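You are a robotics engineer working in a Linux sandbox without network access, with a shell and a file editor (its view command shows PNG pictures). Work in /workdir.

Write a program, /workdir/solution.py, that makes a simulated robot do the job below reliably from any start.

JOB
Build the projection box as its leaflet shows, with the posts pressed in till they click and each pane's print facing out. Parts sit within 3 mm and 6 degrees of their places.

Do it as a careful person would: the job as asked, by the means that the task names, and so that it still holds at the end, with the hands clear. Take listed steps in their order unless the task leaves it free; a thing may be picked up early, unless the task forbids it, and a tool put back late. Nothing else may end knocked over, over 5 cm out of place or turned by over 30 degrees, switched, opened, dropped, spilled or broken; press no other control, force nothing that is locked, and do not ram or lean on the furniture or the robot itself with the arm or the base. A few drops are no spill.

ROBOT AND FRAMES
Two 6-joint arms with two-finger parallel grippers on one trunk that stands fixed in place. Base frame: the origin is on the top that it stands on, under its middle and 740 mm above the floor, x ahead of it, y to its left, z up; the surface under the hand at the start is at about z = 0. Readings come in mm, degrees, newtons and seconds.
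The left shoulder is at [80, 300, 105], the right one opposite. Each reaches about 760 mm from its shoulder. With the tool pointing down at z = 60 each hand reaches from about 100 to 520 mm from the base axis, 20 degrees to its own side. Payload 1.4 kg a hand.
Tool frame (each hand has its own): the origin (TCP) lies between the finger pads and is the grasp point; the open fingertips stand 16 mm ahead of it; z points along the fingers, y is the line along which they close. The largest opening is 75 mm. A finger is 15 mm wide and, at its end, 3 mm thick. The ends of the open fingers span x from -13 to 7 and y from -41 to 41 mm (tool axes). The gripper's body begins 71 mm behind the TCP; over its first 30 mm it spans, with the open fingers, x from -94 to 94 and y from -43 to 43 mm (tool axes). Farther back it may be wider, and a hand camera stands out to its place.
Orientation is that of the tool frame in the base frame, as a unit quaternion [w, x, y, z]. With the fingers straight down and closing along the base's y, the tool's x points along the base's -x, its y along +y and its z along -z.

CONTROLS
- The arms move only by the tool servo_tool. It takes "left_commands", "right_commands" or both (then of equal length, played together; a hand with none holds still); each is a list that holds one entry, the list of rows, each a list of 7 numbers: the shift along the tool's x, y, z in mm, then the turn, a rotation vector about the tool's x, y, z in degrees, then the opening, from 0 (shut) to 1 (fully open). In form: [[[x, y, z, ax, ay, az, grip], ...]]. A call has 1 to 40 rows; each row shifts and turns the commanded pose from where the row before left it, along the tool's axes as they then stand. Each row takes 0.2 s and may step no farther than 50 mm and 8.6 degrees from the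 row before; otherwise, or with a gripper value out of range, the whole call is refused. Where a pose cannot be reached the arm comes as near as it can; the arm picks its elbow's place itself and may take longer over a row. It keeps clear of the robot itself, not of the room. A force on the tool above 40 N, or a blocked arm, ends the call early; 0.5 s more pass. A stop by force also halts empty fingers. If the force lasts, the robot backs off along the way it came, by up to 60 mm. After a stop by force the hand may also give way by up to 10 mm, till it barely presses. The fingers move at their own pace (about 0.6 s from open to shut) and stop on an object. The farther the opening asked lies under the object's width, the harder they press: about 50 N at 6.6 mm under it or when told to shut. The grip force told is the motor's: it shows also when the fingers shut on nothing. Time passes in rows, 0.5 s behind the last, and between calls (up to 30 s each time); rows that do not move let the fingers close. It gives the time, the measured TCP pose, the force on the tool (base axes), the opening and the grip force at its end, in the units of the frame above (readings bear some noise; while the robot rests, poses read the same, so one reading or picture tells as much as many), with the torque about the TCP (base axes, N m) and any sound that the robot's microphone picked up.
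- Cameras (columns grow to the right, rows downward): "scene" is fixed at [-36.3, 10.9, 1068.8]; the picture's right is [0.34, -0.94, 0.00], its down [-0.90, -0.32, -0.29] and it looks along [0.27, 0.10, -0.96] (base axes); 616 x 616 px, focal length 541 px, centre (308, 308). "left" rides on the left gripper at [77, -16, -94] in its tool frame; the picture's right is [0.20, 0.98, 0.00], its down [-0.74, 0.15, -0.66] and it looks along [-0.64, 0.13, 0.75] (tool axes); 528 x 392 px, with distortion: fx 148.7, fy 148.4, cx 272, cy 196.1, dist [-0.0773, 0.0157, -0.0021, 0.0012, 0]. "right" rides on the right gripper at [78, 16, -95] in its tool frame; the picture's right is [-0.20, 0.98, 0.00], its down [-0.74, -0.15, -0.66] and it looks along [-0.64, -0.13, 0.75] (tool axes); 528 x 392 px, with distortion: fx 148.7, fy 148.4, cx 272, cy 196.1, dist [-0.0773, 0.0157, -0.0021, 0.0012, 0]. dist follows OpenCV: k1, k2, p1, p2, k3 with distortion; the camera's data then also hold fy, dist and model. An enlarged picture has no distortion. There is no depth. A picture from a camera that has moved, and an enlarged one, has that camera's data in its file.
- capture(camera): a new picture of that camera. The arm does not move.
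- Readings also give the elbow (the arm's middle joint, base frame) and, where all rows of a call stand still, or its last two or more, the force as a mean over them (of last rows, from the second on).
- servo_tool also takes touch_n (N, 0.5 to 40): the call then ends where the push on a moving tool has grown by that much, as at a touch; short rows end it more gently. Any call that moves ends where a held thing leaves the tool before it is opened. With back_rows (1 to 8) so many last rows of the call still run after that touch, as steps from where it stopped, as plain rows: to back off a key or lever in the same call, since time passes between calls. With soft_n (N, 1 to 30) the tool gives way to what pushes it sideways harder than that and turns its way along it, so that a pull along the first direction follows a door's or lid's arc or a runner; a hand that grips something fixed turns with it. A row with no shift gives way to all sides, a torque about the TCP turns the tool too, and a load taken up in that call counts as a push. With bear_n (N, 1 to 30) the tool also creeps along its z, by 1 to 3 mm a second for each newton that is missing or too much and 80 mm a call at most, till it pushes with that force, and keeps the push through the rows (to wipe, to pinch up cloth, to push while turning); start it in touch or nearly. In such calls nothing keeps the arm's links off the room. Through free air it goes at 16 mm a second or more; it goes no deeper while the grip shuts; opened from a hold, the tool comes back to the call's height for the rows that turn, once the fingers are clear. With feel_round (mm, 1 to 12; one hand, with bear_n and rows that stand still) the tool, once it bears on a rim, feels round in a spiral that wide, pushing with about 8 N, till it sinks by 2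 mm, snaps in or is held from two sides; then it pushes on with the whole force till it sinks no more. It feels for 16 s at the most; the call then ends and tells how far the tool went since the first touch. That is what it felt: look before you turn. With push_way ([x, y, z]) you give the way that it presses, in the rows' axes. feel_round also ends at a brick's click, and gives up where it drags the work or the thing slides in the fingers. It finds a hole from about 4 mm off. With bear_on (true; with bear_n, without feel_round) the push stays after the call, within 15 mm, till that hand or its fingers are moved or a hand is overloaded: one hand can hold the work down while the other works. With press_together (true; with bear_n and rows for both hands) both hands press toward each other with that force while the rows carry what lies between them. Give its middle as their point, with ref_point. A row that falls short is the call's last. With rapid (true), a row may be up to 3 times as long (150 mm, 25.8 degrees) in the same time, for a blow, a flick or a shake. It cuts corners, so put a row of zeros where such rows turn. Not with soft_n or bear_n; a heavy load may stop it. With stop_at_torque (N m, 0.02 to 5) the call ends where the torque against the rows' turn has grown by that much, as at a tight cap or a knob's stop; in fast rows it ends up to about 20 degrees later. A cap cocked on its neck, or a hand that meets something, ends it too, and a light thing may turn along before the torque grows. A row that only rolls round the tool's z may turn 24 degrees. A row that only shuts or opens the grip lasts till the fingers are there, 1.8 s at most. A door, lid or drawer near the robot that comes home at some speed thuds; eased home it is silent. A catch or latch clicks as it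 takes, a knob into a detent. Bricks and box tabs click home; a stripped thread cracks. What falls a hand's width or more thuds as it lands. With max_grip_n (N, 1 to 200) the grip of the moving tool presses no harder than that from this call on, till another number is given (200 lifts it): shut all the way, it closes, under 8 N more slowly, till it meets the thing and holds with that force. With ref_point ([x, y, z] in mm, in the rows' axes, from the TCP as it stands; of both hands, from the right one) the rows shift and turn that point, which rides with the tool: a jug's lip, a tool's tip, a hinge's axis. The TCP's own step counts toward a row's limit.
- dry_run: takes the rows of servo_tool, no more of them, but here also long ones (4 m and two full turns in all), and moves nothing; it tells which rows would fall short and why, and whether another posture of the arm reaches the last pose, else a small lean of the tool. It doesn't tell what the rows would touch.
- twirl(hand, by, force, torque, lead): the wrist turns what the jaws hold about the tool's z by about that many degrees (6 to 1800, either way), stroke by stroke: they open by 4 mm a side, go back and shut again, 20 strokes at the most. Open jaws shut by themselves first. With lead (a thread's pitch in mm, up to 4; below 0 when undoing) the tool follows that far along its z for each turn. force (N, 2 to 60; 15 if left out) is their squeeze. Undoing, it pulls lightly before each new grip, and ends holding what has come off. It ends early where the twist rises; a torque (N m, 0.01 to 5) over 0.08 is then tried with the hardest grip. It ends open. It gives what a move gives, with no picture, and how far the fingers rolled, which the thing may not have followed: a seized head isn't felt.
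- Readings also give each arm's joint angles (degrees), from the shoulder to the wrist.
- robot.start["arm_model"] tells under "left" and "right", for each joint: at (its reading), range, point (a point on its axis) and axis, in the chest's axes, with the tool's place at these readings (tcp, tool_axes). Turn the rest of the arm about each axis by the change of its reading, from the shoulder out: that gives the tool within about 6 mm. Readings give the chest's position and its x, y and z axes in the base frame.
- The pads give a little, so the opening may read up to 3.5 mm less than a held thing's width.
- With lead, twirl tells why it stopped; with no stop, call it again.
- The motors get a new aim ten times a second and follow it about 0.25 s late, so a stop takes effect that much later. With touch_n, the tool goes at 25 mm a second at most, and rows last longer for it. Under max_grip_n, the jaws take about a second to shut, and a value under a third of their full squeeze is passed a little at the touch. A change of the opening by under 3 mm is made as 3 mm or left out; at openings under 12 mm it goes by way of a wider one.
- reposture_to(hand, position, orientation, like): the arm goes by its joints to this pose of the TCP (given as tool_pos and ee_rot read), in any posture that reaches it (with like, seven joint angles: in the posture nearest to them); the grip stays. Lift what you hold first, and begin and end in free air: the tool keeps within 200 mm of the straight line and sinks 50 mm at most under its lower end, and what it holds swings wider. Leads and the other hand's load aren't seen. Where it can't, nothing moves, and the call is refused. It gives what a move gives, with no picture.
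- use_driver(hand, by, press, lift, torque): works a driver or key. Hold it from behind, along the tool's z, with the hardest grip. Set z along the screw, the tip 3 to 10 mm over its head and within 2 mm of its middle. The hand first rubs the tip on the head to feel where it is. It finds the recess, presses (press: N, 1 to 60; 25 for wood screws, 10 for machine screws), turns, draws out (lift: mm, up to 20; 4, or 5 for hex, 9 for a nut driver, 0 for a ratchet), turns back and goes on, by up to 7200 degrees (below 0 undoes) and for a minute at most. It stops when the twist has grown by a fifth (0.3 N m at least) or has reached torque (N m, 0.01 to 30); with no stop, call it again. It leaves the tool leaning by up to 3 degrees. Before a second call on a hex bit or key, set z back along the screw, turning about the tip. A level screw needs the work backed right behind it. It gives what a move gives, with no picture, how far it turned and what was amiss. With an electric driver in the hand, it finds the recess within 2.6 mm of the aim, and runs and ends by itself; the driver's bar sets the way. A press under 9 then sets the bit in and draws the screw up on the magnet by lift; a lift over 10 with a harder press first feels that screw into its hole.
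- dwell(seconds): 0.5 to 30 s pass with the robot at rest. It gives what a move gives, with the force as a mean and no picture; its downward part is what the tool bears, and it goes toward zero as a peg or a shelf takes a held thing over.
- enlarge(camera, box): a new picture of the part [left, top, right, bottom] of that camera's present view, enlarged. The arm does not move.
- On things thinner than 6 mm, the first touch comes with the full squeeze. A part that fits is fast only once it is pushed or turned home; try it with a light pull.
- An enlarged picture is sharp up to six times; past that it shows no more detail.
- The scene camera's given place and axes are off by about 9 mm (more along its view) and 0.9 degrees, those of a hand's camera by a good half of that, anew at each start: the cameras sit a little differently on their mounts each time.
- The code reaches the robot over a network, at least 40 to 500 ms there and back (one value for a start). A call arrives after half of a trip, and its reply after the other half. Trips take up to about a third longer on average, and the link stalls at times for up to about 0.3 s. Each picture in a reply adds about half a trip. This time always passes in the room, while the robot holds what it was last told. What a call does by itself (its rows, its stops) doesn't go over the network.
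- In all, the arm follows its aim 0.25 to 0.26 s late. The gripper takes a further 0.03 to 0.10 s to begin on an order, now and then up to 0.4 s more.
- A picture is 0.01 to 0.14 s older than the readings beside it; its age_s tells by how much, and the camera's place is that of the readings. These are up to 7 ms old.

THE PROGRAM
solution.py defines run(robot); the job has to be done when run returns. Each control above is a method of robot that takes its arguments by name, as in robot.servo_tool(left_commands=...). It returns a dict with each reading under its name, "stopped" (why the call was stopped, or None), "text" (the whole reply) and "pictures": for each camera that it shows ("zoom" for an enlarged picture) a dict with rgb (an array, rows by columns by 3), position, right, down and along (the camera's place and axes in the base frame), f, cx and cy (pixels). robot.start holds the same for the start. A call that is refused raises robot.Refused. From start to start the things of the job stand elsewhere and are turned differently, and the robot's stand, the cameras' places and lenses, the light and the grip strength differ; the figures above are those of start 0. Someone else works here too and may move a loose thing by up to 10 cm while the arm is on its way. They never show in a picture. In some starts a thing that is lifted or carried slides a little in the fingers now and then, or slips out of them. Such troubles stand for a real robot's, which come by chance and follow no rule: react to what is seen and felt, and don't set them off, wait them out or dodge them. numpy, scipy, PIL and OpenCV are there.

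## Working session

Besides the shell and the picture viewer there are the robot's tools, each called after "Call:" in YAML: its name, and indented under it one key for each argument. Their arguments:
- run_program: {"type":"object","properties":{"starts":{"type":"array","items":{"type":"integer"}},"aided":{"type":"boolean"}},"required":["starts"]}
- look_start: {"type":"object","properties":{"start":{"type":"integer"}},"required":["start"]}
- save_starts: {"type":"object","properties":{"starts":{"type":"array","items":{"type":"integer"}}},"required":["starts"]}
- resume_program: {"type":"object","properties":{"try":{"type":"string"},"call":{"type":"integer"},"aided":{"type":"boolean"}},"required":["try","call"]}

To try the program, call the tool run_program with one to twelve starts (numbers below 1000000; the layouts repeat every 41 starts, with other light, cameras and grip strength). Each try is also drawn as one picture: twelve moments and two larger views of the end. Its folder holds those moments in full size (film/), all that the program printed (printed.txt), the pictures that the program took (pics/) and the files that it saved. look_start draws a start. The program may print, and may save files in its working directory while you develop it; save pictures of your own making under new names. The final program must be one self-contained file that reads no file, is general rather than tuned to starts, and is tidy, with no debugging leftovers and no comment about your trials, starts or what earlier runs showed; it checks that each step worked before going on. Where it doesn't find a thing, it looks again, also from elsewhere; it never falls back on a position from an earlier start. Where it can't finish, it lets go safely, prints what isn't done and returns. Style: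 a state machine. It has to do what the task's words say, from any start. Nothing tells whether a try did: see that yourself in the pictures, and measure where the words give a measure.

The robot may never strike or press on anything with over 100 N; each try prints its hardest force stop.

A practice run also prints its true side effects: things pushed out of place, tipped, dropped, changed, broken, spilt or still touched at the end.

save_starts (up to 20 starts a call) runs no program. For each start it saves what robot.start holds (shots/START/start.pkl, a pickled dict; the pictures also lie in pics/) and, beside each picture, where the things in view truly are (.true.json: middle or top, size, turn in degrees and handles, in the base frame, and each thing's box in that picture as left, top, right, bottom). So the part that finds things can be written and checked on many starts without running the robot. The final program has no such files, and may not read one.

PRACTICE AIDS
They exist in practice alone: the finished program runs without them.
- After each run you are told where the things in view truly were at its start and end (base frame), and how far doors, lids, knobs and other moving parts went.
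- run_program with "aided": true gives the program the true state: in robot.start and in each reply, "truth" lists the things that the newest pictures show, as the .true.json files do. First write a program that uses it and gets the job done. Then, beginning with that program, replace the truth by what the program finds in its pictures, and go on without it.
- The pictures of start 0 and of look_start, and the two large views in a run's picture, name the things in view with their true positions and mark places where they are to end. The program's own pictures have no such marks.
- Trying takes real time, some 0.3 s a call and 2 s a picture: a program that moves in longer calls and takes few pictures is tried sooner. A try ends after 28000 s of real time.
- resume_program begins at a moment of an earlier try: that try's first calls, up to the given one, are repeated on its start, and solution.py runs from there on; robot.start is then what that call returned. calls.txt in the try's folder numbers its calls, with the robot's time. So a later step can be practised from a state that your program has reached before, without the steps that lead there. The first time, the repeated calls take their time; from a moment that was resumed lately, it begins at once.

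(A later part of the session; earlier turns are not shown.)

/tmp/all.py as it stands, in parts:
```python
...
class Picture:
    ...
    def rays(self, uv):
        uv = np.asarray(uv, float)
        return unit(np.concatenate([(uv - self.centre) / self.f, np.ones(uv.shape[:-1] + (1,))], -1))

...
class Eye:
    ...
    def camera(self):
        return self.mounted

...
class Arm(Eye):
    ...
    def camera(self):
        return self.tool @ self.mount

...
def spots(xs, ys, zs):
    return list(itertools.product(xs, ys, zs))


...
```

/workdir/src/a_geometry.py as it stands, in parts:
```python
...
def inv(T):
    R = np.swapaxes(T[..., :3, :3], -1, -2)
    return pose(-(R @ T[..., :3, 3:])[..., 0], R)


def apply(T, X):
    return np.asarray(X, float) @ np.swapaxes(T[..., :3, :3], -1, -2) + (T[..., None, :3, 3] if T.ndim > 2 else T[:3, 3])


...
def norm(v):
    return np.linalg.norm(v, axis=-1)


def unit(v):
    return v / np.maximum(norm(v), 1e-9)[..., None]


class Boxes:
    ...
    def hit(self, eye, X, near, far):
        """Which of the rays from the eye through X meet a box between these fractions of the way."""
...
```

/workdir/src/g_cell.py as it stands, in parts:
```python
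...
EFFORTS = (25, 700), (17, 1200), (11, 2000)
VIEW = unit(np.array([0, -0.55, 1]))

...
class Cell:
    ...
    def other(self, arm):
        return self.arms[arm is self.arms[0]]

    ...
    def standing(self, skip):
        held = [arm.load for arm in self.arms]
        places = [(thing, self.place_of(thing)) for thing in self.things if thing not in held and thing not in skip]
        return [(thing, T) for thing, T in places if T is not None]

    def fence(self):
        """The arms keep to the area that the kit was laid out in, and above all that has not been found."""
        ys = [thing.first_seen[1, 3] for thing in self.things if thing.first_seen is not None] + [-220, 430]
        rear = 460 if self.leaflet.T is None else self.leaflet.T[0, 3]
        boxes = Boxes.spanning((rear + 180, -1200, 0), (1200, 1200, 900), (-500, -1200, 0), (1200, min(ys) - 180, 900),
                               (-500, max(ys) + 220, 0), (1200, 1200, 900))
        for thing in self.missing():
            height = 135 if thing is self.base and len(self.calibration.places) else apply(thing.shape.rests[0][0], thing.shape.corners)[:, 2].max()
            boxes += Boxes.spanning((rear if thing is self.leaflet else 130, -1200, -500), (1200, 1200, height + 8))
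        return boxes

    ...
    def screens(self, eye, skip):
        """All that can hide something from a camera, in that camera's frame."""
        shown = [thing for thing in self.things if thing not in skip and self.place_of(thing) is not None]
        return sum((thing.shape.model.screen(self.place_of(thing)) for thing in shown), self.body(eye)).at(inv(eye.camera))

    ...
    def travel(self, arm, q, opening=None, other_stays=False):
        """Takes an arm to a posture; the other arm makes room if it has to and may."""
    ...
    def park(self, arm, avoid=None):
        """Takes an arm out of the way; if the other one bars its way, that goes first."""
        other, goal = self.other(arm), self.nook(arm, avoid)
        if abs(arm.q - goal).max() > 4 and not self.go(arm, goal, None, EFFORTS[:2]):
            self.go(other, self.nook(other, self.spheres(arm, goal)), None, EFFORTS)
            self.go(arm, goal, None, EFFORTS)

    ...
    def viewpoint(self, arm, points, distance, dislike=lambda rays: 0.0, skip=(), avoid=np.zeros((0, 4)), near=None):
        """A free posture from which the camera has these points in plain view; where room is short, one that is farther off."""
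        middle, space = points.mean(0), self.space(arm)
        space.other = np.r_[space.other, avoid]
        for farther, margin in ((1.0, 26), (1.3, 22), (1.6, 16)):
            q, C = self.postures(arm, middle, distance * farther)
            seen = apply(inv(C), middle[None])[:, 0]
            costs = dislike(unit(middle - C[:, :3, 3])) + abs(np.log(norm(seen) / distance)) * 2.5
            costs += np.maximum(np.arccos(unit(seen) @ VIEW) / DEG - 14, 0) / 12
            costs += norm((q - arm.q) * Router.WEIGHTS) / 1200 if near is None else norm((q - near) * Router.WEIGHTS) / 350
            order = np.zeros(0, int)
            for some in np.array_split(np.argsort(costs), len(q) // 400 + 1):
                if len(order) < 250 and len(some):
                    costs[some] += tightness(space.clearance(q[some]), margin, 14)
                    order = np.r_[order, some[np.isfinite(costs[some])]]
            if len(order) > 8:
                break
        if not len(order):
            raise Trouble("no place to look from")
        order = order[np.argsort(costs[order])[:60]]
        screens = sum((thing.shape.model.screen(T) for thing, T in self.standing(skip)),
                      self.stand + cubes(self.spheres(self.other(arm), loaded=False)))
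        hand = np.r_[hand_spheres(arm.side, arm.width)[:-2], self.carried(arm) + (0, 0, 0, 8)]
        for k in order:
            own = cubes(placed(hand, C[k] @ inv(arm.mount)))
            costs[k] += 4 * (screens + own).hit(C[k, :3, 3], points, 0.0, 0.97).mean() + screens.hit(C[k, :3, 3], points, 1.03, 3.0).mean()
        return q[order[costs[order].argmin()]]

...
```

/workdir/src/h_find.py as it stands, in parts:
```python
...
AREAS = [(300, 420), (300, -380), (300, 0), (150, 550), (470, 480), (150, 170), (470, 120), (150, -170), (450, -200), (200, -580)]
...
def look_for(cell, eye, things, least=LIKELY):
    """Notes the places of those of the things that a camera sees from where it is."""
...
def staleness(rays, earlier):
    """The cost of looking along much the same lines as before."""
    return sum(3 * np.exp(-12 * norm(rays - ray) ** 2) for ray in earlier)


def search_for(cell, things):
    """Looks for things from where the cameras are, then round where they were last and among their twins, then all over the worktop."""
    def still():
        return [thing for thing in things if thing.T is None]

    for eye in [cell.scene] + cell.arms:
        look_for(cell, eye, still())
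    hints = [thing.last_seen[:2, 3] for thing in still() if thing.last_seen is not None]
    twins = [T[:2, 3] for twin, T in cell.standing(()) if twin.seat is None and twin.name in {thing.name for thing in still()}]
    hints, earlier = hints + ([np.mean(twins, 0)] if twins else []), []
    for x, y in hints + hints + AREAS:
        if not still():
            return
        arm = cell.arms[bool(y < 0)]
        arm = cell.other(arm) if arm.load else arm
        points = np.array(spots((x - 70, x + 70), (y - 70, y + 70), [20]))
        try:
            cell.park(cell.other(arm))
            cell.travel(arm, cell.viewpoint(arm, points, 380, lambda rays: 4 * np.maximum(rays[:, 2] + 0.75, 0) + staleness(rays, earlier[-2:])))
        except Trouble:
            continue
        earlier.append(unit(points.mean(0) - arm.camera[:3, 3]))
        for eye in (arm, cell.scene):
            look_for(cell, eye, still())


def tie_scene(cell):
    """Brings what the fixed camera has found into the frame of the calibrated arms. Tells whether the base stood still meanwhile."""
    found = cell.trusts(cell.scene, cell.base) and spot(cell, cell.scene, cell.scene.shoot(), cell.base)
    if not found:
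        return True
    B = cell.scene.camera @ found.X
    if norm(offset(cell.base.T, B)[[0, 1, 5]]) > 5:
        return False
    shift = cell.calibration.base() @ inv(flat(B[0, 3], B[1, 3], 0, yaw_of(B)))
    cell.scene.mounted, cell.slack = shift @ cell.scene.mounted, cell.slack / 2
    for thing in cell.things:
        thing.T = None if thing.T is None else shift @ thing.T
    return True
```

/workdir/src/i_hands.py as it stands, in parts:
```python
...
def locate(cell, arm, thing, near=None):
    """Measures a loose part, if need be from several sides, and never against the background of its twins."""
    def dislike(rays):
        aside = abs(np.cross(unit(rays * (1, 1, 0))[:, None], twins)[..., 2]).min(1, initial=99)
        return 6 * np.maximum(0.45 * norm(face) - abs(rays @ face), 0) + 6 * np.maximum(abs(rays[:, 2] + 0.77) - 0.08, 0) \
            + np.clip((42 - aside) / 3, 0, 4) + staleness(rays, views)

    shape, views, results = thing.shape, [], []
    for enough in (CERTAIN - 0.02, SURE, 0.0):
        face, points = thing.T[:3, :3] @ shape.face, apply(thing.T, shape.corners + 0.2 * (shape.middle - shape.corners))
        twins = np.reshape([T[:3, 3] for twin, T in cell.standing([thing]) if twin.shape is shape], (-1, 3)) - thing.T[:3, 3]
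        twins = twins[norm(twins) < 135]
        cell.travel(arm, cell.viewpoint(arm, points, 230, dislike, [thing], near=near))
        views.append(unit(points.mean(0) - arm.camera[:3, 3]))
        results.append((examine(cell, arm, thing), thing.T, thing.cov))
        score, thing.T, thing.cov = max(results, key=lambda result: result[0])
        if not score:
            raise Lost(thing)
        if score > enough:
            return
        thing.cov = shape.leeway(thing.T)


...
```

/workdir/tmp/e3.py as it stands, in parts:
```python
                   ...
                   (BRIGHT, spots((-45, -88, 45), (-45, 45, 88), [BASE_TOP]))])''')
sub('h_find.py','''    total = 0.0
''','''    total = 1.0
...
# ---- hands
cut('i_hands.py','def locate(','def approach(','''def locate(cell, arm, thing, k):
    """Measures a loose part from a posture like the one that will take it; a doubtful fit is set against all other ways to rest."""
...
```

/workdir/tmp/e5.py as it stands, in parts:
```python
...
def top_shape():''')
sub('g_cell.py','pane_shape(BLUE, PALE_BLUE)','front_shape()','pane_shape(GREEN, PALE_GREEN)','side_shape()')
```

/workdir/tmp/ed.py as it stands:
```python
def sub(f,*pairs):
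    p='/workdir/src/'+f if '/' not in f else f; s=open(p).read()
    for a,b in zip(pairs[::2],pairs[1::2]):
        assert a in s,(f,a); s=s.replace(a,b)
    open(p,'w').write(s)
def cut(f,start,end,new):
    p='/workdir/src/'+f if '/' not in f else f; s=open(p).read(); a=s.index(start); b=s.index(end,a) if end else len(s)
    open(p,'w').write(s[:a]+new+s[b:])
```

View /workdir/tmp/v.png

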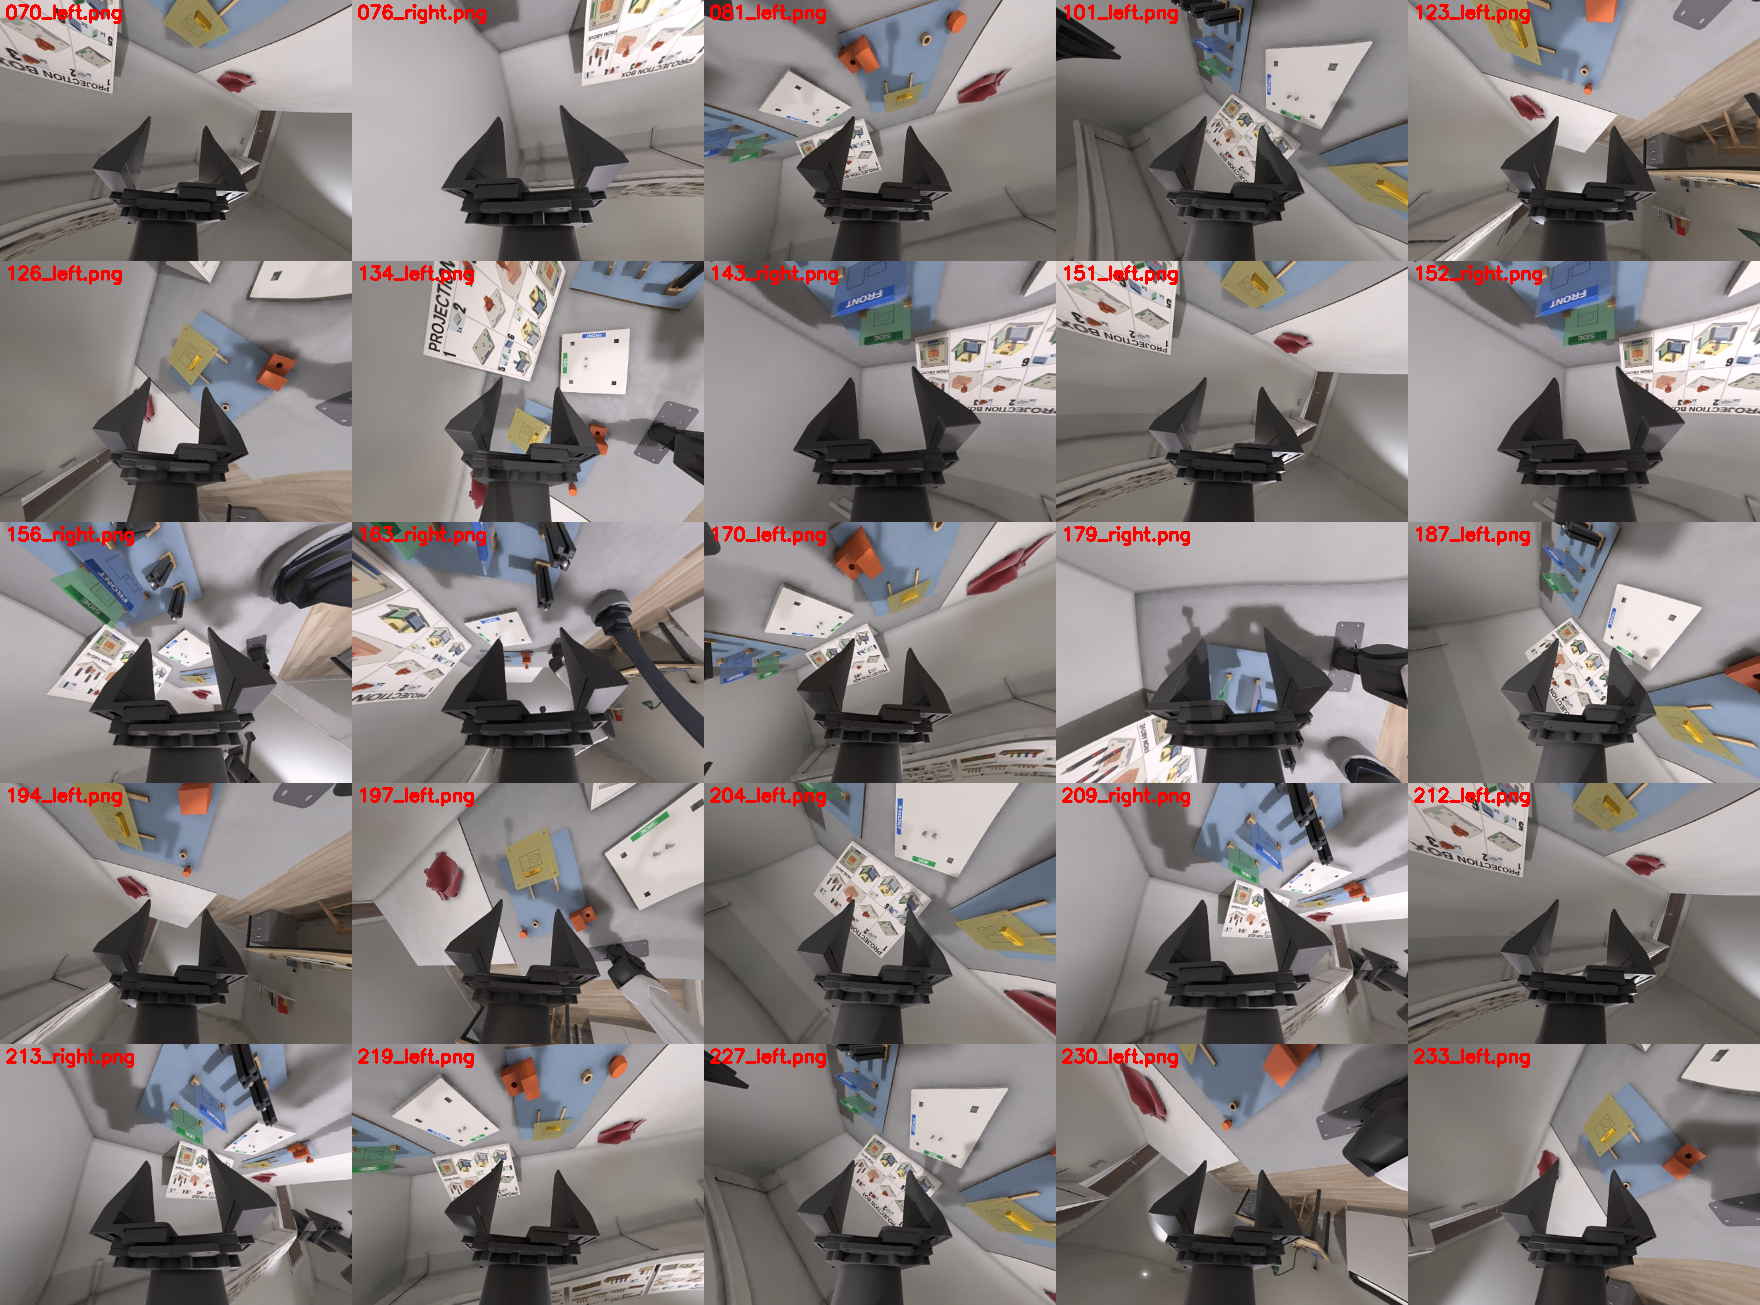

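```bash
cd /workdir/tmp && cat > e1.py <<'EOF'
from ed import *
cut("h_find.py", "def search_for(", "def tie_scene(", '''def crowding(rays, twins):
    """The cost of looking at a place with twins, given by their offsets from it, in front of it or behind it."""
    twins = twins[(norm(twins) > 30) & (norm(twins) < 135)]
    aside = abs(np.cross(unit(rays * (1, 1, 0))[:, None], twins)[..., 2]).min(1, initial=99)
    return np.clip((42 - aside) / 3, 0, 4)


def search_for(cell, things):
    """Looks for things from where the cameras are, then where they were last and beside their twins, then all over the worktop."""
    def still():
        return [thing for thing in things if thing.T is None]

    for eye in [cell.scene] + cell.arms:
        look_for(cell, eye, still())
    tried, lines = np.zeros((0, 2)), []
    while still() and len(tried) < 24:
        twins = cell.twins(still())
        leads = [thing.last_seen[:2, 3] for thing in still() if thing.last_seen is not None] + list(twins[:, :2])
        places = np.array(leads + AREAS)
        near = norm(places[:, None] - tried) < 45
        n = np.argmin(near.sum(1) + 1.5 * (np.arange(len(places)) >= len(leads)))
        (x, y), earlier = places[n], [lines[k] for k in np.flatnonzero(near[n])]
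        arm = cell.arms[bool(y < 0) ^ bool(len(earlier) % 2 and abs(y) < 280)]
        arm = cell.other(arm) if arm.load else arm
        points = np.array(spots((x - 70, x + 70), (y - 70, y + 70), (10, 100)))
        with contextlib.suppress(Trouble):
            cell.park(cell.other(arm))
            cell.travel(arm, cell.viewpoint(arm, points, 380, lambda rays: 4 * np.maximum(rays[:, 2] + 0.75, 0)
                                            + staleness(rays, earlier) + crowding(rays, twins - (x, y, 0))))
            for eye in (arm, cell.scene):
                look_for(cell, eye, still())
        tried = np.r_[tried, [(x, y)]]
        lines.append(unit(points.mean(0) - arm.camera[:3, 3]))


''')
sub("g_cell.py", '''    def fence(self):''', '''    def twins(self, things):
        """The places of the other loose parts of the same kinds."""
        names = {thing.name for thing in things}
        return np.reshape([T[:3, 3] for twin, T in self.standing(things) if twin.seat is None and twin.name in names], (-1, 3))

    def fence(self):''',
'''            costs[k] += 4 * (screens + own).hit(C[k, :3, 3], points, 0.0, 0.97).mean() + screens.hit(C[k, :3, 3], points, 1.03, 3.0).mean()
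''','''            seen = apply(inv(C[k]), points)
            hidden = (screens + own).hit(C[k, :3, 3], points, 0.0, 0.97) | (abs(seen[:, :2]) > seen[:, 2:] * FRAME).any(1)
            costs[k] += 4 * hidden.mean() + screens.hit(C[k, :3, 3], points, 1.03, 3.0).mean()
''', '''VIEW = unit(np.array([0, -0.55, 1]))''', '''VIEW, FRAME = unit(np.array([0, -0.55, 1])), (1.9, 1.4)''')
sub("i_hands.py", '''        aside = abs(np.cross(unit(rays * (1, 1, 0))[:, None], twins)[..., 2]).min(1, initial=99)
        return 6 * np.maximum(0.45 * norm(face) - abs(rays @ face), 0) + 6 * np.maximum(abs(rays[:, 2] + 0.77) - 0.08, 0) \\
            + np.clip((42 - aside) / 3, 0, 4) + staleness(rays, views)
''', '''        return 6 * np.maximum(0.45 * norm(face) - abs(rays @ face), 0) + 6 * np.maximum(abs(rays[:, 2] + 0.77) - 0.08, 0) \\
            + crowding(rays, cell.twins([thing]) - thing.T[:3, 3]) + staleness(rays, views)
''', '''        twins = np.reshape([T[:3, 3] for twin, T in cell.standing([thing]) if twin.shape is shape], (-1, 3)) - thing.T[:3, 3]
        twins = twins[norm(twins) < 135]
''', '')
EOF
python e1.py; cd ..; python - <<'EOF'
import cv2,numpy as np
K=np.array([[148.7,0,272],[0,148.4,196.1],[0,0,1]]);d=np.array([-0.0773,0.0157,-0.0021,0.0012,0])
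print(cv2.undistortPoints(np.array([[[272,0.]],[[0,196]],[[528,196]],[[100,0]]]),K,d).reshape(-1,2))
EOF
sed -n 1,25p src/a_geometry.py; grep -n "def hit" -A14 src/a_geometry.py
```

```text
[[-0.00273345 -1.44226338]
 [-1.96934127  0.00800172]
 [ 1.85756169  0.00710432]
 [-1.25216156 -1.41712065]]
import contextlib
import itertools

import cv2
import numpy as np
from scipy.optimize import least_squares
from scipy.spatial.transform import Rotation

# ----------------------------------------------------------------------------- rigid motions
# Poses are 4 x 4 matrices in mm; a twist is a shift (mm) and a rotation vector (degrees).

EX, EY, EZ = np.eye(3)
DEG = np.pi / 180
DOWN = np.diag([-1.0, 1.0, -1.0])


def rot(v):
    return Rotation.from_rotvec(np.asarray(v, float) * DEG).as_matrix()


def rotvec(R):
    return Rotation.from_matrix(R).as_rotvec() / DEG


def about(axis, angle):
175:    def hit(self, eye, X, near, far):
176-        """Which of the rays from the eye through X meet a box between these fractions of the way."""
177-        if not len(self.frames):
178-            return np.zeros(len(X), bool)
179-        back = inv(self.frames)
180-        origin = apply(back, eye[None])
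181-        ray = apply(back, X) - origin
182-        ray[abs(ray) < 1e-9] = 1e-9
183-        a, b = (-self.halves[:, None] - origin) / ray, (self.halves[:, None] - origin) / ray
184-        enter, leave = np.minimum(a, b).max(-1), np.maximum(a, b).min(-1)
185-        return (np.maximum(enter, near) < np.minimum(leave, far)).any(0)
```

```bash
cd /workdir && rm -rf runs/048_*/fits runs/043_*/fits runs/044_*/fits
```

```text
(no output)
```

Call:
run_program:
  starts: [26,34,22,39]
  aided: true

```text
start 26: the program ran to its end; ended at 245 s after 101 calls; force stops 0; side effects: none; picture: runs/049_start26/film.png
truly, at the start (base frame, mm): projection base middle [336.0, 165.0, 15.0], turned 19.0 degrees; orange step block middle [231.0, 388.0, 35.0], turned 104.0 degrees; orange round boss middle [215.0, 610.0, 28.0], turned 35.0 degrees; blue pane middle [301.0, -166.0, 57.0], turned -96.0 degrees; green pane middle [385.0, -175.0, 57.0], turned -96.0 degrees; yellow pane middle [461.0, 501.0, 25.0], turned 89.0 degrees; grooved post middle [221.0, -78.0, 70.0], turned -96.0 degrees; grooved post middle [214.0, -137.0, 70.0], turned -96.0 degrees; grooved post middle [208.0, -197.0, 70.0], turned -96.0 degrees; grooved post middle [202.0, -257.0, 70.0], turned -96.0 degrees; parts board middle [326.0, -179.0, 14.0], turned -96.0 degrees; parts board middle [345.0, 496.0, 13.0], turned -90.0 degrees; projection box leaflet middle [623.0, 92.0, 133.0], turned -88.0 degrees
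truly, at the end (base frame, mm): projection base middle [336.0, 165.0, 15.0], turned 19.0 degrees; orange step block middle [231.0, 388.0, 35.0], turned 104.0 degrees; blue pane middle [301.0, -166.0, 57.0], turned -96.0 degrees; green pane middle [385.0, -175.0, 57.0], turned -96.0 degrees; yellow pane middle [461.0, 501.0, 25.0], turned 89.0 degrees; grooved post middle [221.0, -78.0, 70.0], turned -96.0 degrees; grooved post middle [214.0, -137.0, 70.0], turned -96.0 degrees; grooved post middle [208.0, -197.0, 70.0], turned -96.0 degrees; grooved post middle [202.0, -257.0, 70.0], turned -96.0 degrees; parts board middle [345.0, 496.0, 13.0], turned -90.0 degrees; parts board middle [326.0, -179.0, 14.0], turned -96.0 degrees

start 34: the program ran to its end; ended at 258 s after 120 calls; force stops 0; side effects: none; picture: runs/049_start34/film.png
truly, at the start (base frame, mm): projection base middle [261.0, 131.0, 15.0], turned -57.0 degrees; orange step block middle [191.0, 615.0, 33.0], turned -68.0 degrees; orange round boss middle [408.0, 354.0, 28.0], turned 68.0 degrees; blue pane middle [294.0, -151.0, 57.0], turned -92.0 degrees; green pane middle [379.0, -154.0, 57.0], turned -92.0 degrees; yellow pane middle [363.0, 551.0, 23.0], turned -171.0 degrees; grooved post middle [208.0, -67.0, 70.0], turned -92.0 degrees; grooved post middle [206.0, -127.0, 70.0], turned -92.0 degrees; grooved post middle [204.0, -187.0, 70.0], turned -92.0 degrees; grooved post middle [201.0, -247.0, 70.0], turned -92.0 degrees; parts board middle [320.0, -162.0, 14.0], turned -92.0 degrees; parts board middle [318.0, 470.0, 13.0], turned -88.0 degrees; projection box leaflet middle [602.0, 114.0, 133.0], turned -90.0 degrees
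truly, at the end (base frame, mm): projection base middle [261.0, 131.0, 15.0], turned -57.0 degrees; orange step block middle [191.0, 615.0, 33.0], turned -68.0 degrees; orange round boss middle [408.0, 354.0, 28.0], turned 68.0 degrees; blue pane middle [294.0, -151.0, 57.0], turned -92.0 degrees; green pane middle [379.0, -154.0, 57.0], turned -92.0 degrees; yellow pane middle [363.0, 551.0, 23.0], turned -171.0 degrees; grooved post middle [208.0, -67.0, 70.0], turned -92.0 degrees; grooved post middle [206.0, -127.0, 70.0], turned -92.0 degrees; grooved post middle [204.0, -187.0, 70.0], turned -92.0 degrees; grooved post middle [201.0, -247.0, 70.0], turned -92.0 degrees; parts board middle [318.0, 470.0, 13.0], turned -88.0 degrees; parts board middle [320.0, -162.0, 14.0], turned -92.0 degrees

start 22: the program ran to its end; ended at 498 s after 195 calls; force stops 0; side effects: none; picture: runs/049_start22/film.png
truly, at the start (base frame, mm): projection base middle [312.0, -33.0, 15.0], turned -62.0 degrees; orange step block middle [197.0, 161.0, 35.0], turned -46.0 degrees; orange round boss middle [275.0, 205.0, 28.0], turned -163.0 degrees; blue pane middle [310.0, -380.0, 57.0], turned -99.0 degrees; green pane middle [393.0, -393.0, 57.0], turned -99.0 degrees; yellow pane middle [477.0, 324.0, 24.0], turned -167.0 degrees; grooved post middle [235.0, -286.0, 70.0], turned -99.0 degrees; grooved post middle [226.0, -345.0, 70.0], turned -99.0 degrees; grooved post middle [216.0, -405.0, 70.0], turned -99.0 degrees; grooved post middle [206.0, -464.0, 70.0], turned -99.0 degrees; parts board middle [356.0, 275.0, 13.0], turned -90.0 degrees; parts board middle [334.0, -394.0, 14.0], turned -99.0 degrees; projection box leaflet middle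 [626.0, -40.0, 133.0], turned -90.0 degrees
truly, at the end (base frame, mm): projection base middle [312.0, -33.0, 15.0], turned -62.0 degrees; orange step block middle [197.0, 161.0, 35.0], turned -46.0 degrees; orange round boss middle [275.0, 205.0, 28.0], turned -163.0 degrees; blue pane middle [310.0, -380.0, 57.0], turned -99.0 degrees; green pane middle [393.0, -393.0, 57.0], turned -99.0 degrees; yellow pane middle [477.0, 324.0, 24.0], turned -167.0 degrees; grooved post middle [235.0, -286.0, 70.0], turned -99.0 degrees; grooved post middle [226.0, -345.0, 70.0], turned -99.0 degrees; grooved post middle [216.0, -405.0, 70.0], turned -99.0 degrees; grooved post middle [206.0, -464.0, 70.0], turned -99.0 degrees; parts board middle [356.0, 275.0, 13.0], turned -90.0 degrees; projection box leaflet middle [626.0, -40.0, 133.0], turned -90.0 degrees

start 39: the program ran to its end; ended at 314 s after 140 calls; force stops 0; side effects: none; picture: runs/049_start39/film.png
truly, at the start (base frame, mm): projection base middle [361.0, 133.0, 15.0], turned 84.0 degrees; orange step block middle [176.0, 402.0, 33.0], turned 23.0 degrees; orange round boss middle [497.0, 369.0, 28.0], turned 38.0 degrees; blue pane middle [311.0, -183.0, 57.0], turned -82.0 degrees; green pane middle [395.0, -171.0, 57.0], turned -82.0 degrees; yellow pane middle [390.0, 507.0, 27.0], turned 97.0 degrees; grooved post middle [212.0, -116.0, 70.0], turned -82.0 degrees; grooved post middle [221.0, -175.0, 70.0], turned -82.0 degrees; grooved post middle [229.0, -235.0, 70.0], turned -82.0 degrees; grooved post middle [237.0, -294.0, 70.0], turned -82.0 degrees; parts board middle [339.0, -189.0, 14.0], turned -82.0 degrees; parts board middle [356.0, 475.0, 13.0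], turned -90.0 degrees; projection box leaflet middle [626.0, 160.0, 133.0], turned -90.0 degrees
truly, at the end (base frame, mm): projection base middle [361.0, 133.0, 15.0], turned 84.0 degrees; orange step block middle [176.0, 402.0, 33.0], turned 23.0 degrees; orange round boss middle [497.0, 369.0, 28.0], turned 38.0 degrees; blue pane middle [311.0, -183.0, 57.0], turned -82.0 degrees; green pane middle [395.0, -171.0, 57.0], turned -82.0 degrees; yellow pane middle [390.0, 507.0, 27.0], turned 97.0 degrees; grooved post middle [212.0, -116.0, 70.0], turned -82.0 degrees; grooved post middle [221.0, -175.0, 70.0], turned -82.0 degrees; grooved post middle [229.0, -235.0, 70.0], turned -82.0 degrees; grooved post middle [237.0, -294.0, 70.0], turned -82.0 degrees; parts board middle [356.0, 475.0, 13.0], turned -90.0 degrees; parts board middle [339.0, -189.0, 14.0], turned -82.0 degrees
```

```bash
cd /workdir; for s in 26 34 22 39; do echo "== $s"; grep -E " spot (left|right) .* [01]\.[0-9]|STATE|TROUBLE" runs/049_start$s/log.txt | grep -v " fit" | cut -c1-100; done; python - <<'EOF'
import cv2,numpy as np,glob
fs=sorted(glob.glob('runs/049_start22/pics/*_left.png')+glob.glob('runs/049_start22/pics/*_right.png'))[4:24]
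ims=[]
for f in fs:
    im=cv2.resize(cv2.imread(f),(352,261)); cv2.putText(im,f.split('/')[-1],(5,18),0,0.6,(0,0,255),2); ims.append(im)
while len(ims)%5: ims.append(ims[0]*0)
cv2.imwrite('tmp/v.png',np.vstack([np.hstack(ims[i:i+5]) for i in range(0,len(ims),5)]))
EOF
```

```text
== 26
  0    0.0 STATE start (real 0 s)
  6   15.1 STATE search (real 10 s)
 17   34.2  spot left base 0.98 (10 -4 4, 0 2)
 17   34.2 STATE calibrate (real 34 s)
 58  149.2 STATE search (real 122 s)
 63  149.2  spot left top 0.93 (-19 8 3, 1 0)
 65  149.2  spot right leaflet 0.77 ??
 76  173.8  spot left boss 0.94 (-19 4 4, 0 0)
 84  200.2  spot left block 0.98 (-14 3 -1, 1 0)
 91  218.9  spot right blue pane 0.99 (2 5 0, 1 0)
 92  218.9  spot right green pane 0.94 (3 7 -1, 1 0)
 93  218.9  spot right post 0.94 (0 3 0, 1 0)
 94  218.9  spot right post 0.88 (5 3 0, 1 0)
 95  218.9  spot right post 0.83 (2 2 0, 1 0)
 96  218.9  spot right post 0.87 (3 3 0, 1 0)
 96  218.9 STATE choose (real 238 s)
 96  218.9 STATE locate (real 238 s)
101  244.4 STATE pick (real 249 s)
== 34
  0    0.0 STATE start (real 0 s)
  6   13.6 STATE search (real 9 s)
 19   30.6  spot left base 0.99 (1 4 -15, 0 2)
 19   30.6 STATE calibrate (real 41 s)
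 60  132.8 STATE search (real 120 s)
 78  157.5  spot left leaflet 0.63 ??
 83  157.5  spot left boss 0.98 (1 -3 4, 0 0)
 84  157.5  spot left top 0.91 (5 -5 0, 0 0)
 93  193.0  spot left block 1.00 (6 -1 -2, 0 0)
 99  207.0  spot left blue pane 0.86 (-1 -3 -1, -1 0)
100  207.0  spot left green pane 0.93 (-2 -4 0, -1 0)
101  207.0  spot left post 0.87 (0 -1 0, -1 0)
108  225.5  spot right post 0.90 (-4 -1 0, -1 0)
109  225.5  spot right post 0.89 (-2 -2 1, -1 0)
115  242.2  spot right post 0.86 (-4 -1 1, -1 0)
115  242.2 STATE choose (real 276 s)
115  242.2 STATE locate (real 276 s)
120  258.2 STATE pick (real 288 s)
== 22
  0    0.0 STATE start (real 0 s)
  6   15.9 STATE search (real 10 s)
 20   45.5  spot left base 0.99 (0 -5 8, 0 1)
 20   45.5 STATE calibrate (real 49 s)
 61  154.7 STATE search (real 134 s)
 77  154.7  spot right leaflet 1.00 ??
 81  154.7  spot right green pane 0.94 (-1 2 0, 0 0)
124  279.0  spot left boss 0.84 (-8 7 8, 0 1)
125  279.0  spot left top 0.90 (-8 6 0, 0 0)
127  279.0  spot left blue pane 0.92 (-2 4 -1, 0 0)
179  445.3  spot right post 0.83 (-4 1 0, 0 0)
180  445.3  spot right post 0.90 (-4 1 0, 2 0)
186  469.9  spot right block 0.98 (-8 2 -2, 0 0)
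187  469.9  spot right post 0.95 (-4 1 0, 0 0)
192  487.0  spot right post 0.89 (-4 3 1, 0 0)
192  487.0 STATE choose (real 627 s)
192  487.0 STATE locate (real 627 s)
195  497.2 STATE pick (real 634 s)
== 39
  0    0.0 STATE start (real 0 s)
  6   14.2 STATE search (real 10 s)
 21   41.4  spot left base 0.98 (-17 -1 -8, 0 2)
 21   41.4 STATE calibrate (real 43 s)
 62  148.8 STATE search (real 127 s)
 65  148.8  spot left leaflet 0.63 ??
 77  166.3  spot left boss 0.96 (-4 -2 3, 0 0)
 78  166.3  spot left top 0.93 (0 -1 0, 0 0)
 85  191.0  spot left block 0.77 (1 0 -2, 0 0)
 86  191.0  spot left blue pane 0.88 (-3 -3 0, 0 0)
 87  191.0  spot left green pane 0.96 (-1 -5 0, 0 0)
123  271.4  spot right post 0.86 (-2 -3 0, 0 0)
124  271.4  spot right post 0.81 (-3 -4 1, 0 0)
128  279.0  spot right post 0.81 (-2 -3 1, 0 0)
137  300.9  spot left post 0.92 (-3 -3 -1, 0 0)
137  300.9 STATE choose (real 319 s)
137  300.9 STATE locate (real 319 s)
140  313.3 STATE pick (real 328 s)
```

View /workdir/tmp/v.png

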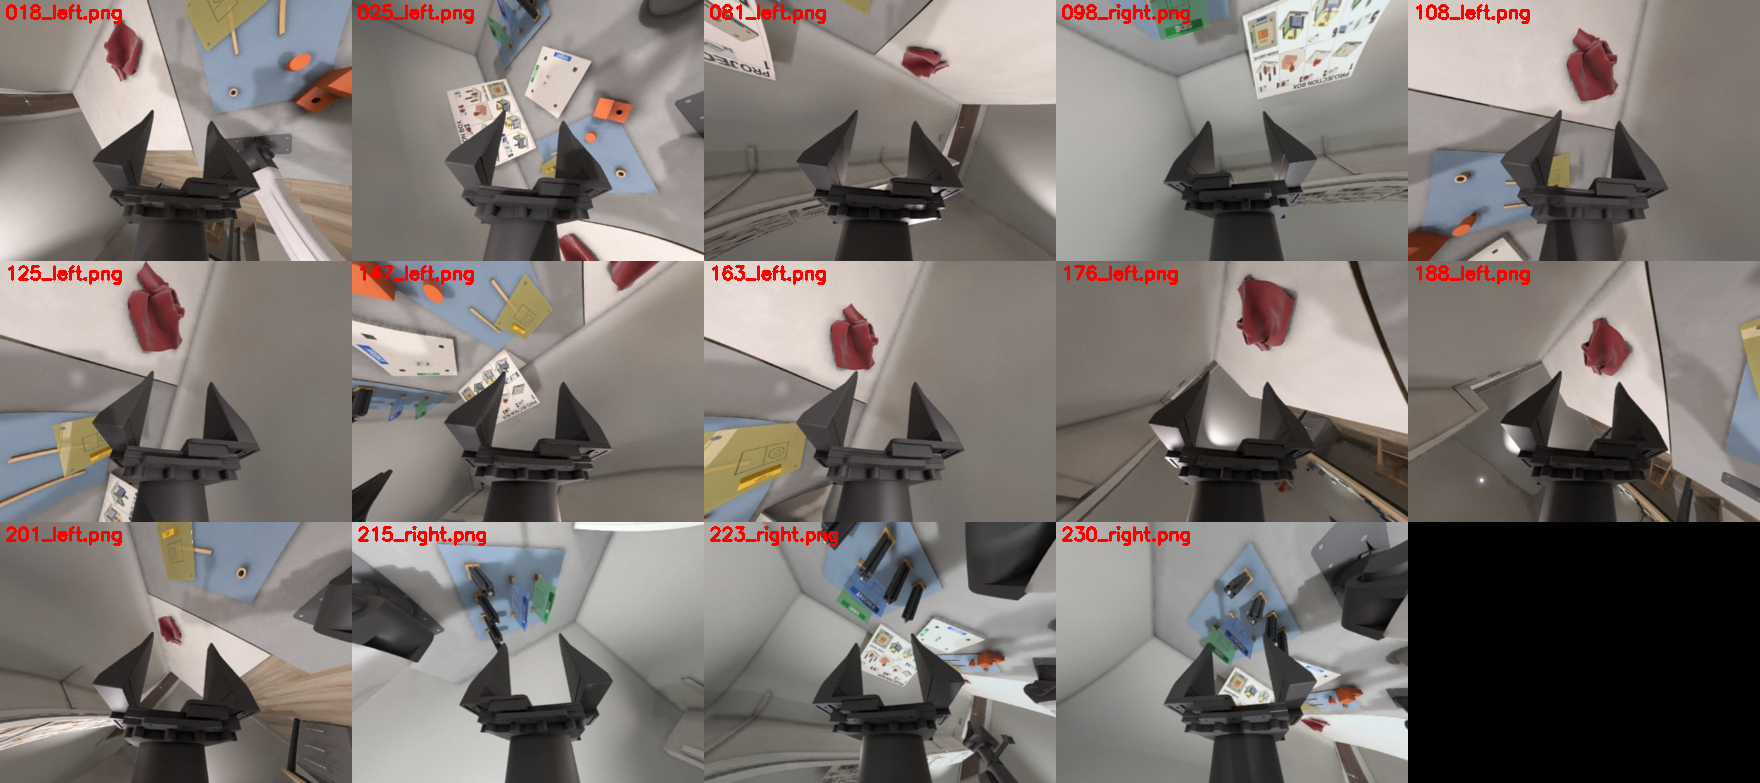

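```bash
cd /workdir && echo '{"dump":1,"setbacks":8}' > tmp/cfg.json; rm -rf runs/049_*/fits runs/045_*/fits; df -h . | tail -1
```

```text
/dev/vda        252G   32G   50G  40% /
```

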